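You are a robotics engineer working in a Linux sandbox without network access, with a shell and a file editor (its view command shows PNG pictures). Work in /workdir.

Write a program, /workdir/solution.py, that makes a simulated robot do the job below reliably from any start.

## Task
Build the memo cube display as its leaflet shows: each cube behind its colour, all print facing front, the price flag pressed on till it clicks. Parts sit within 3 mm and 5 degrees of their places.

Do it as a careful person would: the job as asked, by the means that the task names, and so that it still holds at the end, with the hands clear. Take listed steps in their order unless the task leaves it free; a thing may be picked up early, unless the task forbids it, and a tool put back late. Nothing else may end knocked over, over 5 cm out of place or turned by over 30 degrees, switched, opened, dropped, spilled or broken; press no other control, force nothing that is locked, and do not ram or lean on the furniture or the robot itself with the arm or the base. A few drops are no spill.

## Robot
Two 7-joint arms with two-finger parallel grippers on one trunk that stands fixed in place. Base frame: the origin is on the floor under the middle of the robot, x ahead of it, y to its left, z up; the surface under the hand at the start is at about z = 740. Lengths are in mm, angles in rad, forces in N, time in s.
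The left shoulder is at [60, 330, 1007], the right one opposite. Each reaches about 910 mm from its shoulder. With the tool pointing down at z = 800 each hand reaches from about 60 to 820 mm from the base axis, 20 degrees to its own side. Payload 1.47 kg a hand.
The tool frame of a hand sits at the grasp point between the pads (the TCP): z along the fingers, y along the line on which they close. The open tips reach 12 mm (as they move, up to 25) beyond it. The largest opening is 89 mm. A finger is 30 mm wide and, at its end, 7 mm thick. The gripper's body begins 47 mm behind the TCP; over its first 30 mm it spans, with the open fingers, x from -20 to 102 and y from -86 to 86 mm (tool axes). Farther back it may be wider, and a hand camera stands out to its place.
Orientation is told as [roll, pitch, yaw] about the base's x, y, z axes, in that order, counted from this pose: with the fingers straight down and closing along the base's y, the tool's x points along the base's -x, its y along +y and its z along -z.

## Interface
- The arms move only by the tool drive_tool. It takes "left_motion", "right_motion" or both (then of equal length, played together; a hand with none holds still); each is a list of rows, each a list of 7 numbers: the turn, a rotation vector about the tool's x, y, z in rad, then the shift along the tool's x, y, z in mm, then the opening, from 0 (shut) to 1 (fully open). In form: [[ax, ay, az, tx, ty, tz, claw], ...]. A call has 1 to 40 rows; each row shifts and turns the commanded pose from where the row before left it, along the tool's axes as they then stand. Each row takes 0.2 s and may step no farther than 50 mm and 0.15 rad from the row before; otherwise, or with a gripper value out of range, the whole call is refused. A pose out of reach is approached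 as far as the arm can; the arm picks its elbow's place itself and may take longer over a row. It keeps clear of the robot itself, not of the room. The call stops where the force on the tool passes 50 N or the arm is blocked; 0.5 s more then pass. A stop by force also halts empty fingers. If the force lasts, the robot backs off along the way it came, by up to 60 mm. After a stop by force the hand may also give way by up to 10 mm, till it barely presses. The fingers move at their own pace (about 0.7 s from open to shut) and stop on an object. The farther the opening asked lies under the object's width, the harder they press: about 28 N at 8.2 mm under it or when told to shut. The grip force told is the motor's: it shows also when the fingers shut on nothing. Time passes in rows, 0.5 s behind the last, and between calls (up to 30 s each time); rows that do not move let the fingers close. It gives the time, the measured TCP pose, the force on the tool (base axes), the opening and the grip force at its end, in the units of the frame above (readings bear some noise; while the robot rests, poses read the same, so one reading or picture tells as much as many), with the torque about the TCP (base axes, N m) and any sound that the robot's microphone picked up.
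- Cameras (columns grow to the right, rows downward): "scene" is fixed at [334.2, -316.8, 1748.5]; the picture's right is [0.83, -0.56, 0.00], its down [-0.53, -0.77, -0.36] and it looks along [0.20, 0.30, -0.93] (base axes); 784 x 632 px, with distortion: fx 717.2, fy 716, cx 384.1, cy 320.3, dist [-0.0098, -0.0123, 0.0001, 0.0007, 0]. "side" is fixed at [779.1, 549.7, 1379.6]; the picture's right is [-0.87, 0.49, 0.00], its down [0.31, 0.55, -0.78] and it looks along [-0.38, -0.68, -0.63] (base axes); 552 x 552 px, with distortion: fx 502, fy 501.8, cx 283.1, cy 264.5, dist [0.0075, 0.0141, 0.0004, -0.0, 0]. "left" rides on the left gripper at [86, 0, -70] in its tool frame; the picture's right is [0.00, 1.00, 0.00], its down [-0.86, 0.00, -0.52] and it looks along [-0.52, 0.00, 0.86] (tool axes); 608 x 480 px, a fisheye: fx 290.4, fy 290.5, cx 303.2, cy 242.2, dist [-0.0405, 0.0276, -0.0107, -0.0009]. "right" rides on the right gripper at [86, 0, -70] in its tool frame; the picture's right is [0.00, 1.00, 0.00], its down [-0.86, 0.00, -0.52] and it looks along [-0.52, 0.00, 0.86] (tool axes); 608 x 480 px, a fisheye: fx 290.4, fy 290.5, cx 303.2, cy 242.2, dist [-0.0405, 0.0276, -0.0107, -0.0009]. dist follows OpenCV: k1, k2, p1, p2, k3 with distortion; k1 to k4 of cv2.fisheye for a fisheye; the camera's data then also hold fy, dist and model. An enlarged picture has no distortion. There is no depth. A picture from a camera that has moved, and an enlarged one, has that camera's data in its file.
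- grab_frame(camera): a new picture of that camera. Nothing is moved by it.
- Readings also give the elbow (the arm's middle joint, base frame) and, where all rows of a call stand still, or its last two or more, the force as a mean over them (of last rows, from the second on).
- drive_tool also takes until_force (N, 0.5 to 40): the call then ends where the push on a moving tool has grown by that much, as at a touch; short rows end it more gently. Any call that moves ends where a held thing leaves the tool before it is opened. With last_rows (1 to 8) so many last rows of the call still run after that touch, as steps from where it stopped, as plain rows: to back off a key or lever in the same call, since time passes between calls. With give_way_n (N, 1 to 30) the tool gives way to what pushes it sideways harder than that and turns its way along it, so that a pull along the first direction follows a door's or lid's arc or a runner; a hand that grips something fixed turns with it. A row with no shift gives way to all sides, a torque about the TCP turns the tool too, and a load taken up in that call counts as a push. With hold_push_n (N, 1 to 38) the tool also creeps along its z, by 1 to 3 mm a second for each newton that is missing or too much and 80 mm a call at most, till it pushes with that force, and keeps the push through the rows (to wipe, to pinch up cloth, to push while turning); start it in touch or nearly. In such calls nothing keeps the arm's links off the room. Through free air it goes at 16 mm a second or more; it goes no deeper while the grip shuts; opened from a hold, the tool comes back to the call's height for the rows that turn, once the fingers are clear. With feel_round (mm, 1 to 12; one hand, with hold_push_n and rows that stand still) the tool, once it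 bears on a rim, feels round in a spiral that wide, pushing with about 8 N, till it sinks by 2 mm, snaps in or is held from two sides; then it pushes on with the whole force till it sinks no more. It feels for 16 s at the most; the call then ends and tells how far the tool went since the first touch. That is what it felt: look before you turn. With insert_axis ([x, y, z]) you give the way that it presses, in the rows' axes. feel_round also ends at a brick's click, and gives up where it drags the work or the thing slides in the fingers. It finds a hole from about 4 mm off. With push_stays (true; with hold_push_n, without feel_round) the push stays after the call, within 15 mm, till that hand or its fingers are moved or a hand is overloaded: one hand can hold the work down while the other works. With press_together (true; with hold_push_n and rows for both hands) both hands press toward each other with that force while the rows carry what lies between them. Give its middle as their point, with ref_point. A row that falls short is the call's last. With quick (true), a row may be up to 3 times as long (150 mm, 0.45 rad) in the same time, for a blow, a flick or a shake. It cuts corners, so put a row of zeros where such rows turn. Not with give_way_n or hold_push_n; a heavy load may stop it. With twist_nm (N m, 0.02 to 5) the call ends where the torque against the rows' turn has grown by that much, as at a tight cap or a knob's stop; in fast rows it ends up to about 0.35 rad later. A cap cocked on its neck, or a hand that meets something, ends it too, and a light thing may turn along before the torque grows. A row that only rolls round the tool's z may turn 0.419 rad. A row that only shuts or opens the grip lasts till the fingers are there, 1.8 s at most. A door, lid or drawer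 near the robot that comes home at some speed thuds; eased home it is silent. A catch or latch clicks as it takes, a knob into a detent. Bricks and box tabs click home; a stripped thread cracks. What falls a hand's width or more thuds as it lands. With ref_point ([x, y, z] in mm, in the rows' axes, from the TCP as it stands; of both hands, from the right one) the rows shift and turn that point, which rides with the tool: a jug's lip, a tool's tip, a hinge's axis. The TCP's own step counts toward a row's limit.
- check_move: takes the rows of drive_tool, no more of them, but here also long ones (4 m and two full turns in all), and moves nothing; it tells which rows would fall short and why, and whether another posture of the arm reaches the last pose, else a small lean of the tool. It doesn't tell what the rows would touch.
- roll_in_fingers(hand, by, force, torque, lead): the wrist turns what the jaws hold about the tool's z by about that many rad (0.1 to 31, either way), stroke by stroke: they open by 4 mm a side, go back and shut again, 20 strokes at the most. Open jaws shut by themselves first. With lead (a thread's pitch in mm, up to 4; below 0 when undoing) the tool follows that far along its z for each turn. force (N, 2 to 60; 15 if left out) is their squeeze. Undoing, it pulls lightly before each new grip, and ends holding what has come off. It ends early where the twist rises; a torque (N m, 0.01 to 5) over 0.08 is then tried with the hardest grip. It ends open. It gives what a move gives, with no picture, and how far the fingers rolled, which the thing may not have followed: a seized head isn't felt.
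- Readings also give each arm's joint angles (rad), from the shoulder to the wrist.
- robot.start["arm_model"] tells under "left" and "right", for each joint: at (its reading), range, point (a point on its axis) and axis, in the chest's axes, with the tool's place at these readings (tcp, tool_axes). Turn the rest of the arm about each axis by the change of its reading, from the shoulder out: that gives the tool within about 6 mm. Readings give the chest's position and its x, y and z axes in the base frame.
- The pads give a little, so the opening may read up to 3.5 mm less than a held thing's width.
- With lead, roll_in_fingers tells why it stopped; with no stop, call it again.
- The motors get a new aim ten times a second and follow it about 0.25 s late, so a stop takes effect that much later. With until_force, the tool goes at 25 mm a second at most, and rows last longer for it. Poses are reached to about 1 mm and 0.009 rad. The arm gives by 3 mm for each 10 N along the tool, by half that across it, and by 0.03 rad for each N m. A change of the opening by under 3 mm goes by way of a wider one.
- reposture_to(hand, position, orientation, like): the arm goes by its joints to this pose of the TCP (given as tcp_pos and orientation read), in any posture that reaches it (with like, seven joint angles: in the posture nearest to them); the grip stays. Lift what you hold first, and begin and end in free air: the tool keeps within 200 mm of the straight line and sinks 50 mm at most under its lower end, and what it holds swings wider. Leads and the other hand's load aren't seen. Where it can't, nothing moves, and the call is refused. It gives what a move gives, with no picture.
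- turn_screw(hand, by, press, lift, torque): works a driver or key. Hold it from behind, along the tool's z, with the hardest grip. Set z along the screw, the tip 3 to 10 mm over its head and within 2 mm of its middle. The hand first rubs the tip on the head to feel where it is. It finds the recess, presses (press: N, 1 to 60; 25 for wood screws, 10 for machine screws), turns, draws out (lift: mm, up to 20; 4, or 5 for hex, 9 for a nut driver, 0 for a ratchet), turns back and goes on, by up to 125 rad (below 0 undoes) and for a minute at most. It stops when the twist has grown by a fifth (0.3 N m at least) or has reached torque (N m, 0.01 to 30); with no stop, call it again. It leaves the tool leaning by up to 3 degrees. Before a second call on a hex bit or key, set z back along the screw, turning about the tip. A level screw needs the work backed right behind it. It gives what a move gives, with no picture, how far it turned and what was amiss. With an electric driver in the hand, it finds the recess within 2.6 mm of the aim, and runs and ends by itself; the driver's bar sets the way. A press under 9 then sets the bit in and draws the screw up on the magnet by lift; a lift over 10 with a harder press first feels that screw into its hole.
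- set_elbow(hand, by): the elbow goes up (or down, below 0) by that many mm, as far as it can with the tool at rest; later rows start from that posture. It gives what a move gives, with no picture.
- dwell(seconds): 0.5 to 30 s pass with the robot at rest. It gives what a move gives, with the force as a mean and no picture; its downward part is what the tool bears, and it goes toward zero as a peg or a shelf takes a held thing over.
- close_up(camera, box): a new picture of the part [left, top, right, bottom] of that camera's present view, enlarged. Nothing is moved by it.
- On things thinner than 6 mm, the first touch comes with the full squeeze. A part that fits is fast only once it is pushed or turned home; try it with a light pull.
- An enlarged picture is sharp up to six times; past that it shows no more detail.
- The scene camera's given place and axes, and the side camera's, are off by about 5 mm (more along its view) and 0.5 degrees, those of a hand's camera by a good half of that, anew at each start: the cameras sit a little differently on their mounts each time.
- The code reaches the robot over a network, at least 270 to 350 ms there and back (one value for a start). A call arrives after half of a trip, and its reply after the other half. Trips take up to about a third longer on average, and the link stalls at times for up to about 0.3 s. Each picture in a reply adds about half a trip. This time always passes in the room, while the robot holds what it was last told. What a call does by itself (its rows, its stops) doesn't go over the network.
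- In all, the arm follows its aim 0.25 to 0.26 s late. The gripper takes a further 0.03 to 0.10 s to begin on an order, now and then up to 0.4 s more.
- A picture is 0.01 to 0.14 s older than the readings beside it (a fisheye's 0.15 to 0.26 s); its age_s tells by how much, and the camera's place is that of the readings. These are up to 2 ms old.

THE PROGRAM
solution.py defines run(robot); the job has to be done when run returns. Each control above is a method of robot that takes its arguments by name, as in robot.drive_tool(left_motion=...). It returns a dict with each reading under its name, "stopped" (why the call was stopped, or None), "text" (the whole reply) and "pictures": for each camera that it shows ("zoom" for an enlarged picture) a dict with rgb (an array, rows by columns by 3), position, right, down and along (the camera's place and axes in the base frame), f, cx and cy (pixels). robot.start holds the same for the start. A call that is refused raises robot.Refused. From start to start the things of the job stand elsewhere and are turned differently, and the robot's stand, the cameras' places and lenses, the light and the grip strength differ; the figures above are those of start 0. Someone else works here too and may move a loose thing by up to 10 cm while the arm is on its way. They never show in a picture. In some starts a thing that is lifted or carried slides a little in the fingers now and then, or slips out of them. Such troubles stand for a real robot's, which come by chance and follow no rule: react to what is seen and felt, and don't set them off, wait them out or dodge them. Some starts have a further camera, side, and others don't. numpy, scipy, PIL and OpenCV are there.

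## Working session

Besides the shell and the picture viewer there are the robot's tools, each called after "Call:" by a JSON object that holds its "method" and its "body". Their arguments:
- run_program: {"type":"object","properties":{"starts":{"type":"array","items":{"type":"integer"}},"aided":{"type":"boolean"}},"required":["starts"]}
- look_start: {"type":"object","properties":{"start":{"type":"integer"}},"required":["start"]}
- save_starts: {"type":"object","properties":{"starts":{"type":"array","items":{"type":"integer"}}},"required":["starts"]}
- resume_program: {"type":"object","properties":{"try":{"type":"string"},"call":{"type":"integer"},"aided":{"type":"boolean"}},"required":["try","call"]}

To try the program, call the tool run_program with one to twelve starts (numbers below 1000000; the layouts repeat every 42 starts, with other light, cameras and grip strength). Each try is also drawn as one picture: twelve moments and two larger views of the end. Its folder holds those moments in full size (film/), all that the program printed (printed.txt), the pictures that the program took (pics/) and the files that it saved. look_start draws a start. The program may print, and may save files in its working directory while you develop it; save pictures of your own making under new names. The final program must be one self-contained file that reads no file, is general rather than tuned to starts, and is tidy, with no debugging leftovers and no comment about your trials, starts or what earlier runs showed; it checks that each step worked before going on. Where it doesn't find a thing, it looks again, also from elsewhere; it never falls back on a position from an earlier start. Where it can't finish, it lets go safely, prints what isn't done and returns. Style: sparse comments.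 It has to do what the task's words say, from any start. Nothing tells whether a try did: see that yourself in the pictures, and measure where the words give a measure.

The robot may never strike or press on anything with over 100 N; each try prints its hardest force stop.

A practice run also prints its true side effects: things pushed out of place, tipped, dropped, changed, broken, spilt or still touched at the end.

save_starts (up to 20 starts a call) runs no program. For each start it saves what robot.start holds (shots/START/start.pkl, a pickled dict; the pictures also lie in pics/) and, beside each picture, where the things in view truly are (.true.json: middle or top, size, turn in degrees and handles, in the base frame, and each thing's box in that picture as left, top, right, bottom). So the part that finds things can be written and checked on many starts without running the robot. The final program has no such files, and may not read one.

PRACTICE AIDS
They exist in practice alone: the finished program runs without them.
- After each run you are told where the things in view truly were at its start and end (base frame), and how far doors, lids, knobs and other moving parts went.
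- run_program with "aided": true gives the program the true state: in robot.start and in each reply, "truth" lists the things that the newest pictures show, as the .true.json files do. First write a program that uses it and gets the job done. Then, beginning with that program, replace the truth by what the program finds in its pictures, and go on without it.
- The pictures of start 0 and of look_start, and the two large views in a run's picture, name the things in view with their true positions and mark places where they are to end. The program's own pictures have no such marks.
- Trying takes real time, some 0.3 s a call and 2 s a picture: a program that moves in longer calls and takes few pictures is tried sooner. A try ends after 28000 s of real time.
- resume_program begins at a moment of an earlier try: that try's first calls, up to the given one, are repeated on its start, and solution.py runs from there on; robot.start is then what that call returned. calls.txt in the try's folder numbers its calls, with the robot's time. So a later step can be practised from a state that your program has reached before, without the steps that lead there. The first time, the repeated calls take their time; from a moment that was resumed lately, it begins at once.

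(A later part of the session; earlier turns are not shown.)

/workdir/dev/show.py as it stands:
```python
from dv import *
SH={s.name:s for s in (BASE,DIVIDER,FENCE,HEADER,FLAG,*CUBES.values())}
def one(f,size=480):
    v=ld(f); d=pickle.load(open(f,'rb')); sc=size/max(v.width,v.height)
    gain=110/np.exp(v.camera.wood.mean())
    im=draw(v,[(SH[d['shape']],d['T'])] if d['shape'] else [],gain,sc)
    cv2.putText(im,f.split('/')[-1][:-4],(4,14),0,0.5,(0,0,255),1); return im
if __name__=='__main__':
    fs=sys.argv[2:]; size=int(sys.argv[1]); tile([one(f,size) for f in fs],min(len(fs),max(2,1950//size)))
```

```bash
cd /workdir && dev/lg 035_start194 170 | grep -vE "peck|options" | sed -n '100,150p'; ls runs/035_start194/v1[4-6]*; python3 dev/show.py 480 runs/035_start194/v149*hunt.pkl runs/035_start194/v155*  runs/035_start194/v281* runs/035_start194/v338*
```

```text
[374] hunt divider err [151.7, 337.9, 23.2] 178 tilt 0 70.0
[380] flips [(0.28), (0.32), (0.28), (0.28)]
[380] hunted 0.32 err [151.8, 335.5, 29.7] 11 tilt 0 102.0
[388] hunt divider err [51.7, 3.4, -5.4] -3 tilt 0 174.0
[394] flips [(0.47), (0.44), (0.49), (0.5)]
[394] hunted 0.5 err [55.6, 2.4, -4.9] -0 tilt 0 178.0
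[394] hunt divider err [-123.2, -0.6, 0.0] -4 tilt 0 161.0
[400] flips [0.0, 0.0, 0.0, 0.0]
[400] hunted 0.0 err [-97.4, -0.4, -19.4] -3 tilt 0 95.0
[400] hunt divider err [-5.4, 1.7, -5.0] 79 tilt 90 91.0
[406] flips [(0.49), (0.45), (0.39), (0.47)]
[406] hunted 0.49 err [5.2, -1.3, 0.1] 79 tilt 90 88.0
[407] way out ((57.568123267012396), array([  45.92, -110.87,    0.  ]))
[407] drag 126.0 [618. -69. 800.]
[412] dragged [ 663. -182.  792.] [-1.1 -0.6 -1.3] 
[419] hunt divider err [3.9, 2.4, -9.4] -100 tilt 90 101.0
[425] flips [(0.31), (0.38), (0.47), (0.57)]
[425] hunted 0.57 err [-0.1, 0.1, 0.8] -91 tilt 90 90.0
[425] hunt divider err [48.0, 3.9, -0.7] -5 tilt 0 18.0
[431] flips [(0.47), (0.47), (0.26), (0.24)]
[431] hunted 0.47 err [55.0, 2.3, -4.7] -0 tilt 0 177.0
[431] hunt divider err [43.1, 4.4, -1.4] -4 tilt 0 132.0
[437] flips [(0.46), (0.26), (0.27), (0.46)]
[437] hunted 0.46 err [52.3, 2.9, -7.2] -6 tilt 0 26.0
[440] check 0.8 [ 0.75 -0.79  0.66] [ 0.26  0.33 -0.1 ]
[445] check 0.84 [-0.33  0.02  0.32] [-0.03 -0.05 -0.26]
[446] grip 69.7 27.6 [-0.4  0.2 -0.1] [ 0.1  -0.11  4.7 ] [-0.11 -0.06 -0.06]
[449] through right [ 0.33  0.03 -0.09  2.37  1.75  1.41 -0.84] [ 117.6 -313.4 1298.9]
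[450] through right [ 0.31  0.03 -0.07  2.37  1.75  1.41  0.73] [ 123.2 -314.3 1298.4]
[455] shown 0.81 [ 9.6  -1.75 -1.56] [ 0.06 -0.14 -0.08] err [-9.3, 0.2, -0.3] -180 tilt 0
[457] check 0.88 [-0.24 -0.14 -0.01] [ 0.2  -0.    0.02]
[461] check 0.93 [-0.79  0.15 -0.25] [-0.    0.13  0.02]
[462] grip 2.9 24.2 [ 0.6  1.  -1.2] [ 0.01  0.54 -0.05] [-0.05  0.09 -0.14]
[467] through right [ 0.14 -0.24  0.14  2.02  0.03  1.36  0.27] [  38.9 -326.5 1303.8]
[468] carry 880
[469] post 3.9 [ 654. -151.  972.] 2.62 21
[472] base left 0.97 0.95 [ 0.24  0.21 -0.  ] [ 0.01  0.01 -0.06]
[473] base right 0.93 0.97 [-0.39 -0.15 -0.03] [0.   0.01 0.02]
[474] in hand 0.8 [-9.38  0.08  0.87] [0.02 0.31 0.26] err [-0.4, 0.4, 0.2] -180 tilt 0
[474] facing divider [0.2  0.31]
[486] base left 0.98 0.96 [ 0.27  0.34 -0.15] [-0.01 -0.   -0.01]
[487] base right 0.94 0.96 [-0.6  -0.56  0.12] [-0.   -0.02  0.04]
[487] placed 0.73 [-0.35 -0.08  0.09] [-0.05  0.05 -0.25] err [-0.5, -0.7, 0.5] 180 tilt 0
[487] ==== fence 1196
[494] facing fence [0.2  0.37]
[494] inspect fence 0.86 err [0.1, 0.3, 0.1] -0 tilt 0
[494] patches (0, 1, 2, 3) [[0.11, 0.94, 0.54, 0.78], [0.76, 0.08, 0.34, 0.71], [0.26, 0.57, 0.16, 0.66], [0.77, 0.95, 0.8, 0.19]]
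[497] check 0.99 [0.12 0.58 0.03] [-0.    0.    0.03]
[498] TROUBLE the right hand met something
[501] ==== fence 1232
[510] facing fence [0.2  0.37]
runs/035_start194/v149_052_hunt.pkl
runs/035_start194/v149_053_hunt.pkl
runs/035_start194/v149_054_hunt.pkl
runs/035_start194/v155_055_hunted.pkl
runs/035_start194/v155_056_hunted.pkl
runs/035_start194/v155_057_hunted.pkl
runs/035_start194/v161_058_hunted.pkl
runs/035_start194/v161_059_hunted.pkl
runs/035_start194/v161_060_hunted.pkl
runs/035_start194/v167_061_hunted.pkl
runs/035_start194/v167_062_hunted.pkl
runs/035_start194/v167_063_hunted.pkl
```

View /workdir/out/a.png

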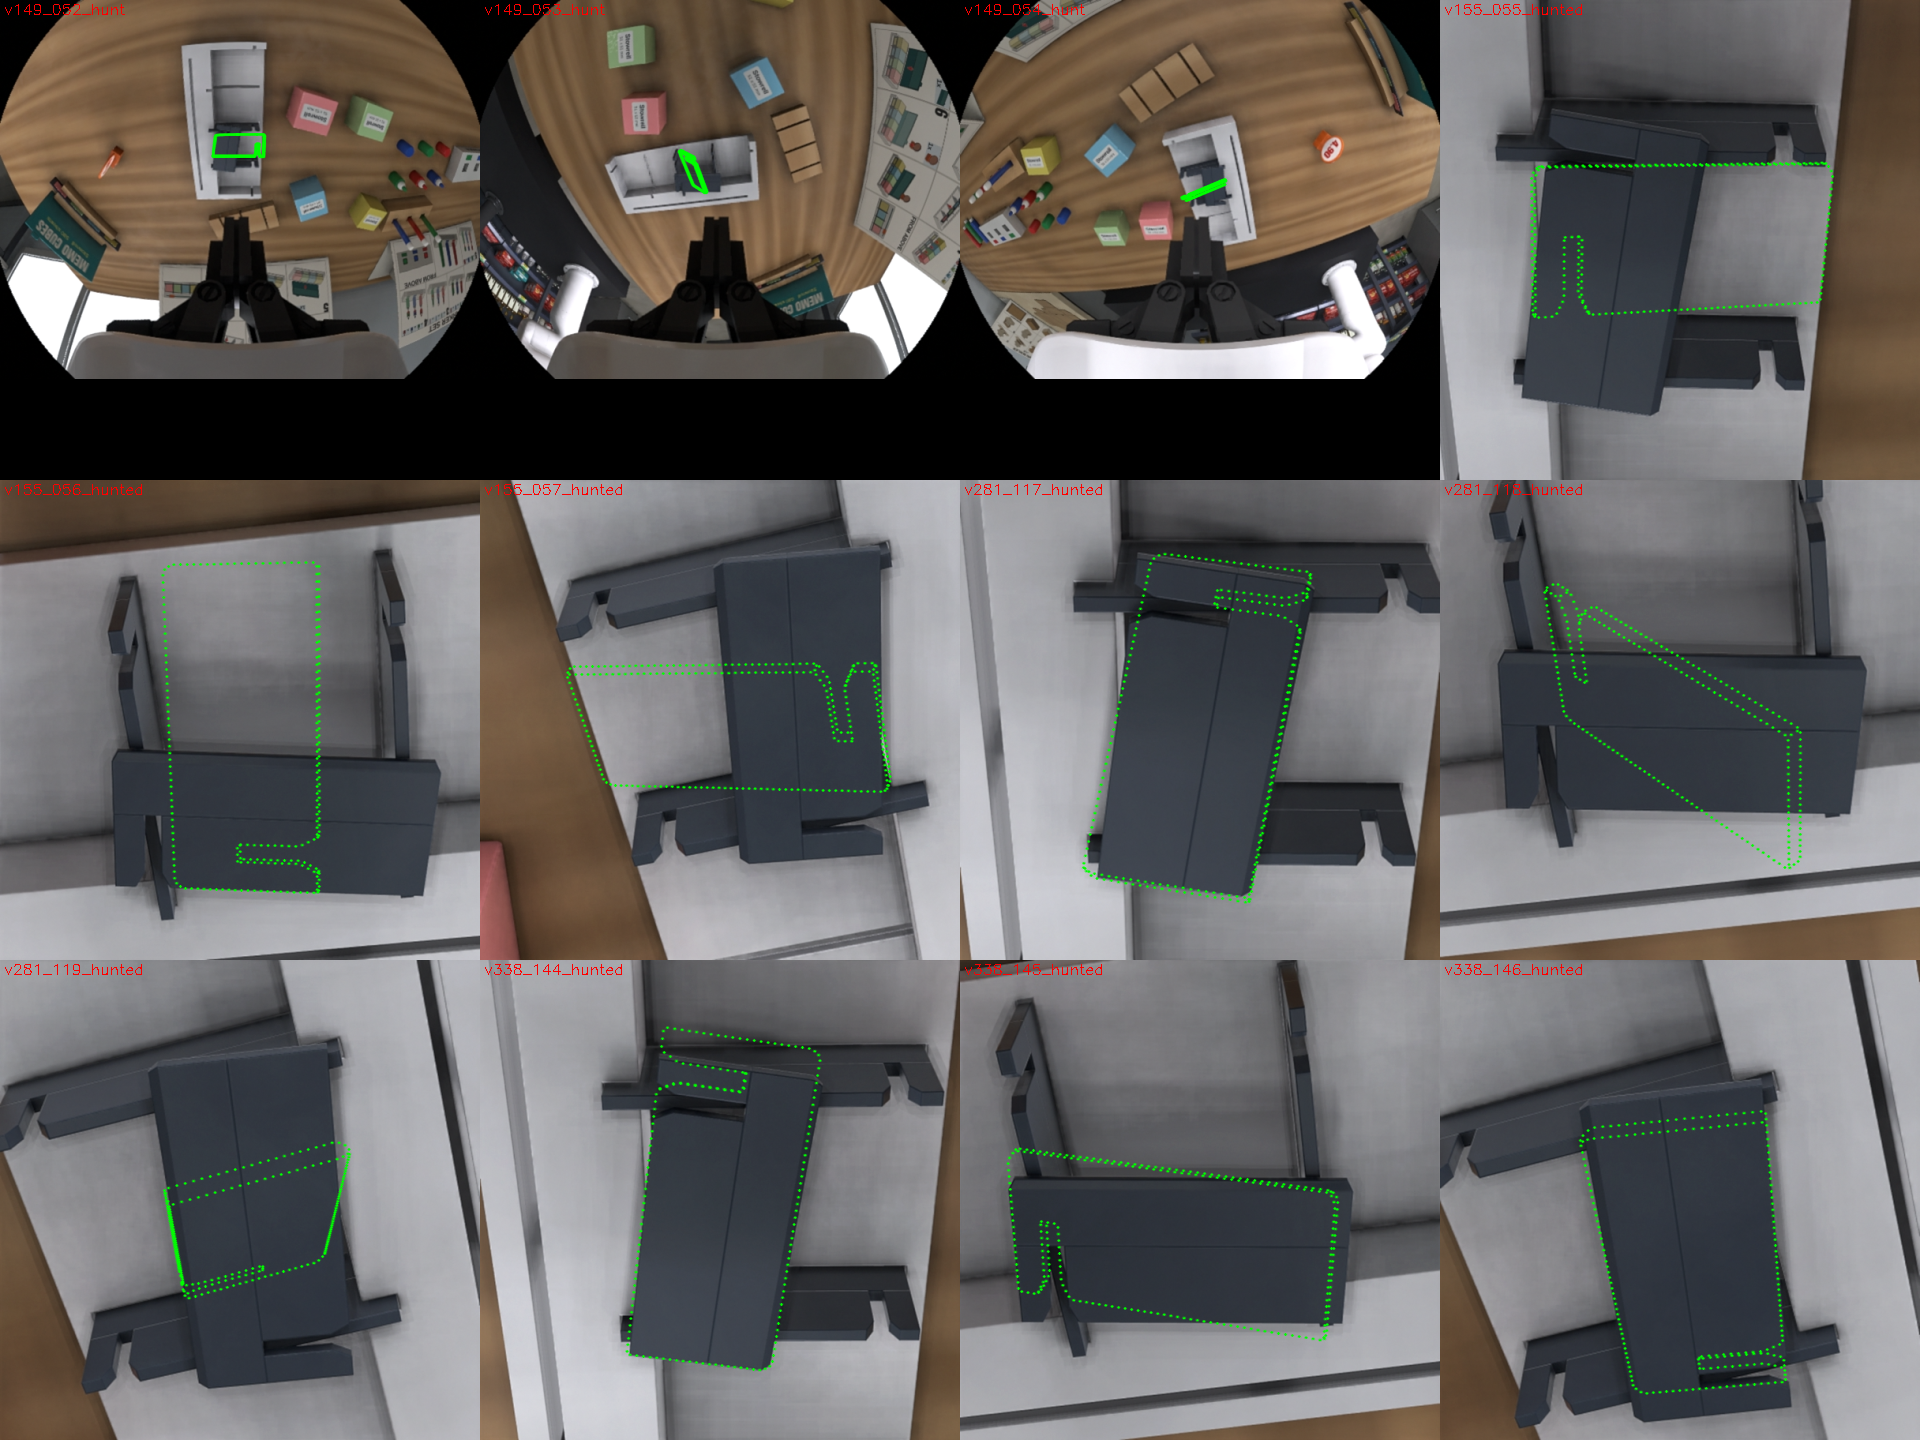

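```bash
cd /workdir && wc -l src/*.py && cat src/60_bench.py
```

```text
   250 src/10_geom.py
   278 src/20_view.py
   214 src/30_find.py
   282 src/40_rig.py
   157 src/50_ways.py
   307 src/60_bench.py
   533 src/70_job.py
  2021 total


# ---------------------------------------------------------------- what is where

class Bench:
    """Finds the base and the parts, and keeps track of them."""

    def __init__(self, rig):
        self.rig, self.left, self.right = rig, rig.arms['left'], rig.arms['right']
        self.base, self.whole, self.placed, self.loose = None, BASE, [], []
        self.last_seen, self.drops = collections.defaultdict(list), collections.defaultdict(list)
        self.origins, self.mistaken, self.missed = [], [], []
        self.space, self.order, self.perched = None, None, None
        self.rounds = itertools.cycle([(0.6, 2.3, 4.0), (0.2, 1.7, 3.4)])

    def other(self, arm):
        return self.left if arm is self.right else self.right

    def nearest(self, point):
        return self.left if point[1] > 30 else self.right

    def use(self, arm):
        self.other(arm).park()
        return arm

    def overview(self):
        self.use(self.right).park()
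        return self.rig.look('scene')

    def display(self):
        return [(BASE, self.base)] + [(shape, self.base @ seat) for shape, seat in self.placed]

    def known(self):
        return self.display() + self.loose

    def holders(self):
        return [block for shape, T in self.loose + self.origins for block in holder(shape, T)]

    def note(self, shape, T):
        self.loose.append((shape, T))
        self.last_seen[shape].append(apply(T, shape.middle))

    def forget(self, T):
        self.loose = [thing for thing in self.loose if thing[1] is not T]

    def add(self, shape, seat):
        self.placed.append((shape, seat))
        pieces = BASE.pieces + [apply(seat, piece) for part, seat in self.placed for piece in part.pieces]
        self.whole = Shape('display', pieces, self.whole.colours + shape.colours, 3.0, 0.8)

    def calibrate(self, arm):
        """Fits the arm's camera to the base as seen from several sides; gives the base in this arm's readings."""
        camera, middle = self.rig.cameras[arm.side], apply(self.base, BASE.middle)
        bearing = np.arctan2(*(middle - arm.shoulder)[1::-1])
        views, drifts = [], []
        for yaw, slope, aside in ((0.7, 0.95, 0), (1.7, 1.4, -90), (1.7, 1.4, 90), (2.9, 1.15, 0), (4.1, 1.05, 0)):
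            tool = arm.watching(middle, bearing + arm.sign * yaw, slope, 290) @ shift(y=aside)
            tool = at_least(shift(x=min(0, middle[0] + 70 - tool[0, 3])) @ tool, HIGH - 15)
            arm.travel(arm.within_reach(tool), HIGH - 15)
            views.append(self.rig.zoom(arm.side, apply(self.base, BASE.corners), 25))
            drifts.append(views[-1].stated[:3, 3] - apply(arm.pose, CAMERA_AT))
        tries = [[fit(BASE, search(BASE, self.base @ turn(z=yaw), [view], (25, 25, 0, 0, 0, 5)), [view],
                      (9, 9, 5, 1, 1, 5), reach=4) for view in views] for yaw in (0, PI)]
        poses = [T for T, _ in max(tries, key=lambda fits: sum(support for _, support in fits))]
        T = remount(BASE, poses, views)
        for reach in (3, 1.5):
            T, support = fit(BASE, T, views, (20, 20, 5, 1, 1, 10), reach=reach, cameras=[camera])
        for view in views: dump(view, 'cal' + arm.side, BASE, T)
        dbg('cal', arm.side, T[:3, 3].round(1), np.degrees(rotvec(T)).round(2), round(support, 2), camera.mount[:3, 3].round(1))
        if support < 0.65:
            camera.mount = np.eye(4)
            raise Trouble('the base was not found')
        arm.camera_bias = arm.camera_bias - np.mean(drifts, axis=0)
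        return shift(*-np.mean(drifts, axis=0)) @ T

    def prepare(self):
        """Finds the base and brings all cameras and both arms to agree on it."""
        self.spot_base()
        for arm in (self.right, self.left):
            T = self.calibrate(self.use(arm))
            if arm is self.right:
                self.base = level(raised(T, TABLE - T[2, 3]))
            arm.rebias(self.base[:3, 3] - T[:3, 3])
        scene = self.overview()
        close = [self.rig.zoom('scene', apply(self.base, BASE.corners), 40)]
        seen = search(BASE, self.base, close, (28, 28, 0, 0, 0, 2))
        scene.camera.mount = inv(close[0].stated) @ self.base @ inv(seen) @ close[0].pose
        for reach in (4, 1.5):
            fit(BASE, self.base, close, [0] * 6, reach=reach, cameras=[scene.camera])
        dump(scene, 'scene')
        self.survey(scene, PARTS)

    def spot_base(self):
        """Looks for the base, with all that is in it, from above."""
        near = self.base[:3, 3] if self.placed else None
        for _, T in locate(self.overview(), self.whole, shift(z=TABLE), near=near, radius=150.0)[:3]:
            view = [self.rig.zoom('scene', apply(T, BASE.corners), 30)]
            tries = [search(self.whole, T @ turn(z=yaw), view, (20, 20, 0, 0, 0, 8)) for yaw in (0, PI)]
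            T, support = best_fit(fit(self.whole, U, view, STANDING, reach=3) for U in tries)
            dbg('spot base', round(support, 2), err(self.rig, BASE, T))
            if support > 0.45:
                self.base = T
                return
        raise Trouble('the base was not found')

    def base_in(self, view, held, yaw_slack, needed):
        """The base's pose in this view, if that share of its edges is found."""
        slack, best = (5, 5, 0.5, 0.3, 0.3, yaw_slack), (self.base, 0.0)
        for span, doubt in (((4, 4, 0, 0, 0, 2), 0), ((24, 24, 0, 0, 0, 10), 0.06)):
            T, support = fit(self.whole, search(self.whole, self.base, [view], span, held), [view], slack, held)
            best = best_fit([best, (T, support - doubt)])
            if best[1] > 0.72:
                break
        T, _ = fit(BASE, best[0], [view], (0.3, 0.3, 0.1, 0.05, 0.05, 0.3), self.display()[1:] + held, reach=1.0)
        dbg('base', view.camera.name, round(best[1], 2), round(_, 2), delta(self.base, T))
        dump(view, 'base', BASE, T)
        if best[1] < needed:
            raise Trouble('the base is not where it was')
        return T

    def missing(self, shape):
        return (3 if shape is DIVIDER else 1) - sum(other is shape for other, _ in self.placed + self.loose)

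    def taken(self, shape, T):
        """Whether a known thing already fills that place."""
        points = apply(T, shape.skin)
        return any(np.mean(other.depths(apply(inv(U), points)).min(1) < 5) > 0.3 for other, U in self.known())

    def survey(self, view, shapes, near=None, radius=140.0):
        """Notes the parts that this view shows and that a closer picture bears out."""
        for shape in filter(self.missing, shapes):
            found = locate(view, shape, rest_of(shape), self.known(), near, radius)
            if near is None:
                wrong = [spot for other, spot in self.mistaken if other is shape]
                found = [(score, T) for score, T in found if all(norm(T[:2, 3] - spot) > 40 for spot in wrong)]
            for score, T in found[:self.missing(shape) + 3]:
                if score > 0.35 and self.missing(shape) and not self.taken(shape, T):
                    close = self.rig.zoom(view.camera.name, apply(T, shape.corners), 20)
                    T, support = measure(shape, T, [close], self.known(), 10.0)
                    dbg('survey', view.camera.name, shape.name, round(score, 2), round(support, 2), err(self.rig, shape, T), quiet=True)
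                    dump(close, 'survey', shape, T)
                    if support > 0.45 and score + support > 1.2 and not self.taken(shape, T):
                        self.note(shape, T)

    def sightings(self, shape, drops_first):
        """Looks ever more widely for a part; yields its pose, or None, after each close look."""
        def noted():
            while guesses := [T for other, T in self.loose if other is shape]:
                yield self.inspect(shape, guesses[0])

        fallen = (self.hunt(shape, spot) for spot in self.drops[shape][:-4:-1])
        yield from itertools.chain(fallen if drops_first else (), noted(), fallen)
        self.survey(self.overview(), PARTS)
        yield from noted()
        hints = self.last_seen[shape][:-3:-1] + self.last_seen[HEADER][-1:] * (shape is FENCE)
        spots = hints + sorted(SWEEP, key=lambda spot: norm(spot - np.mean(hints or SWEEP, axis=0)))
        for spot in spots:
            arm = self.use(self.nearest(spot))
            arm.opening = 0.0
            with contextlib.suppress(Trouble):
                arm.travel(arm.within_reach(tool_at((spot[0] - 70, spot[1] + 90 * (shape is FENCE), HIGH + 40))))
            view = self.rig.look(arm.side)
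            dump(view, 'sweep')
            self.survey(view, [shape], spot, 200.0)
            yield from noted()
        for spot in spots:
            yield self.hunt(shape, spot)

    def find(self, shape, drops_first=False):
        T = next((T for T in self.sightings(shape, drops_first) if T is not None), None)
        if T is None:
            raise Hopeless(f'the {shape.name} was not found')
        return T

    def inspect(self, shape, guess):
        """Looks from two sides at a part that should stand there; gives its pose, facing the right way."""
        arm = self.use(self.nearest(guess[:3, 3]))
        self.forget(guess)
        height = HIGH + 60 * (shape is HEADER)
        tools = [at_least(level(guess) @ grip.hold, height) for grip in top_grips(shape) if not grip.cost]
        tool = min(tools, key=arm.strain)
        views, wides, arm.opening = [], [], 0.0
        for side in (-1, 1):
            eye = apply(tool @ shift(y=150 * side), arm.camera[:3, 3])
            hidden = [other.hides(apply(inv(U) @ guess, shape.skin), apply(inv(U), eye)) for other, U in self.known()]
            arm.travel(arm.within_reach(tool @ shift(y=side * (150 if np.any(hidden, 0).mean() < 0.4 else 20))))
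            wides.append(self.rig.look(arm.side))
            views.append(self.rig.zoom(arm.side, apply(guess, shape.corners)))
        T, _ = measure(shape, guess, views, self.known())
        others = self.known() + holder(shape, T)
        T, support = fit(shape, facing(shape, T, views, others), views, LEANING, others)
        dbg('inspect', shape.name, round(support, 2), err(self.rig, shape, T))
        for view in views: dump(view, 'inspect', shape, T)
        if support < 0.45:
            self.mistaken.append((shape, guess[:2, 3]))
            return None
        if is_cube(shape) and label_ink(views, shape, T, others).max() < INK:
            return self.hunt(shape, T[:3, 3])
        if shape is FENCE:
            self.order = patch_colours(T, views, others) or self.order
        self.review(T[:3, 3], wides, [(shape, T)])
        self.note(shape, T)
        self.survey(wides[-1], [shape], T[:3, 3], 100.0)
        self.map_space(wides)
        return T

    def review(self, spot, views, others=()):
        """Measures the known parts near the spot afresh, and forgets those that have gone."""
        for shape, T in list(self.loose):
            if norm(T[:2, 3] - spot[:2]) < 130:
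                self.forget(T)
                T, support = measure(shape, T, views, [*self.known(), *others])
                dbg('  neighbour', shape.name, round(support, 2), err(self.rig, shape, T))
                if support > 0.4:
                    self.loose.append((shape, T))

    def map_space(self, views):
        self.space = FreeSpace([*views, self.rig.look('scene')], self.known() + self.holders())

    def circle(self, spot, distance, yaws):
        """Takes a hand's camera round the spot, aimed over it to see past the fingers; yields its name at each stop."""
        arm = self.use(self.nearest(spot))
        arm.opening, bearing = 0.0, np.arctan2(*(spot - arm.shoulder)[1::-1])
        for yaw in yaws:
            tool = arm.watching(spot + 80 * UP, bearing + arm.sign * yaw, 0.95, distance)
            beyond = apply(tool, [(0, 0, 0), CAMERA_AT])[:, 0].max() - 740
            with contextlib.suppress(Trouble):
                arm.travel(arm.within_reach(at_least(shift(x=-max(beyond, 0)) @ tool, HIGH)))
            yield arm.side

    def hunt(self, shape, spot):
        """Looks round a spot for a part that may lie any way; gives its pose."""
        spot, yaws = np.array([*spot[:2], TABLE + 15]), next(self.rounds)
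        wides = [self.rig.look(camera) for camera in self.circle(spot, 290, yaws)]
        self.review(spot, wides)
        known, found, best = self.known(), None, 0.5
        guesses = [guess for score, guess in tumbled(wides, shape, spot, known)[:3] if score > 0.35]
        for view in wides: dump(view, 'hunt', shape, (guesses + [self.base])[0], known=known, spot=spot)
        if self.perched is not None:
            guesses, self.perched = [self.perched, *guesses], None
        for guess in guesses:
            dbg('hunt', shape.name, err(self.rig, shape, guess), np.degrees(np.arccos(guess[2, 2])).round())
            views = [self.rig.zoom(camera, apply(guess, shape.corners), 15)
                     for camera in self.circle(apply(guess, shape.middle), 175 + shape.radius / 2, yaws)]
            T, support = measure_fallen(shape, guess, views, known)
            dbg('hunted', round(support, 2), err(self.rig, shape, T), np.degrees(np.arccos(T[2, 2])).round())
            for view in views: dump(view, 'hunted', shape, T, known=known, guess=guess)
            if support > best:
                found, best = T, support
            if best > 0.65:
                break
        if found is not None:
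            self.note(shape, found)
            self.map_space(wides)
        return found

    def check(self, arm, shape, T, others):
        """Sees that the part, unless it is hidden, is still at T; gives its pose afresh."""
        view, others = [self.rig.zoom(arm.side, apply(T, shape.corners))], others + holder(shape, T)
        if Outline(view[0], shape, T, others).count < 20:
            return T
        frame = shift(*apply(T, shape.middle))
        U = search(shape, T, view, (3, 3, 0, 0, 0, 2), others, frame)
        U, support = fit(shape, U, view, (2, 2, 0.3, 0.4, 0.4, 2), others, frame)
        dbg('check', round(support, 2), delta(T, U))
        dump(view[0], 'check', shape, U)
        if support < 0.45:
            raise Trouble(f'the {shape.name} has moved')
        return U

    def post(self, arm):
        """Brings the other hand to where its camera sees the face of the plate that the arm holds."""
        shape, T, watcher = arm.load, arm.carried, self.other(arm)
        options, spine = [], [(0, 0, 0), (0, 0, -120), (0, 0, -247)]
        limb = apply(arm.pose, [(0, 0, 0), CAMERA_AT, (0, 0, -120), (0, 0, -247)])
        limb = np.vstack([limb, (limb[3] + arm.shoulder) / 2 + 150 * UP])
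        wanted, watcher.opening = np.vstack([apply(T, shape.points[::5]), apply(self.base, BASE.points[::20])]), OPEN
        for yaw, (slope, distance, lean) in itertools.product(np.arange(0, 2 * PI, PI / 12), POSTS):
            eye = T[:3, 3] - distance * apply(turn(z=yaw) @ turn(y=slope), (1, 0, 0))
            station = tool_at((0, 0, 0), yaw, lean)
            station = at_least(shift(*eye - apply(station, watcher.camera[:3, 3])) @ station, HIGH - 15)
            own = apply(station, spine)
            gap = norm(np.linspace(own, apply(watcher.pose, spine), 8)[..., None, :] - limb).min()
            if (gap > 190 and watcher.spare_reach(station) > 20 and norm(watcher.wrist(station)) > 290
                    and own[:, 0].min() > 190 and own[:, 0].max() < 660 and watcher.sign * (own[2] - limb[3])[1] > 60):
                cost = 6 * np.cos(yaw - yaw_of(T)) ** 2 + max(0, 280 - gap) / 50 + distance / 400
                unseen = 1 - self.rig.preview(watcher.side, station).sees(wanted).mean()
                options.append((cost + 8 * unseen + watcher.strain(station), station))
        for cost, station in sorted(options, key=lambda option: option[0])[:3]:
            dbg('post', round(cost, 1), station[:3, 3].round(), round(heading(station), 2), len(options))
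            with contextlib.suppress(Trouble):
                watcher.travel(station)
                return watcher
        dbg('NO POST')
        return None

    def views_of_base(self, arm, watcher, shape, T, needed=0.4):
        """Measures the base afresh; gives pictures of it and of the part at T that agree on its place."""
        points = np.vstack([apply(self.base, BASE.corners), apply(T, shape.corners)])
        views = [self.rig.zoom(arm.side, points)]
        self.base = self.base_in(views[0], [(shape, T)], 3, needed)
        if watcher:
            view = self.rig.zoom(watcher.side, points, 18)
            with contextlib.suppress(Trouble):
                view.stated = self.base @ inv(self.base_in(view, [(shape, T)], 1, 0.5)) @ view.stated
                views.append(view)
        return views
```

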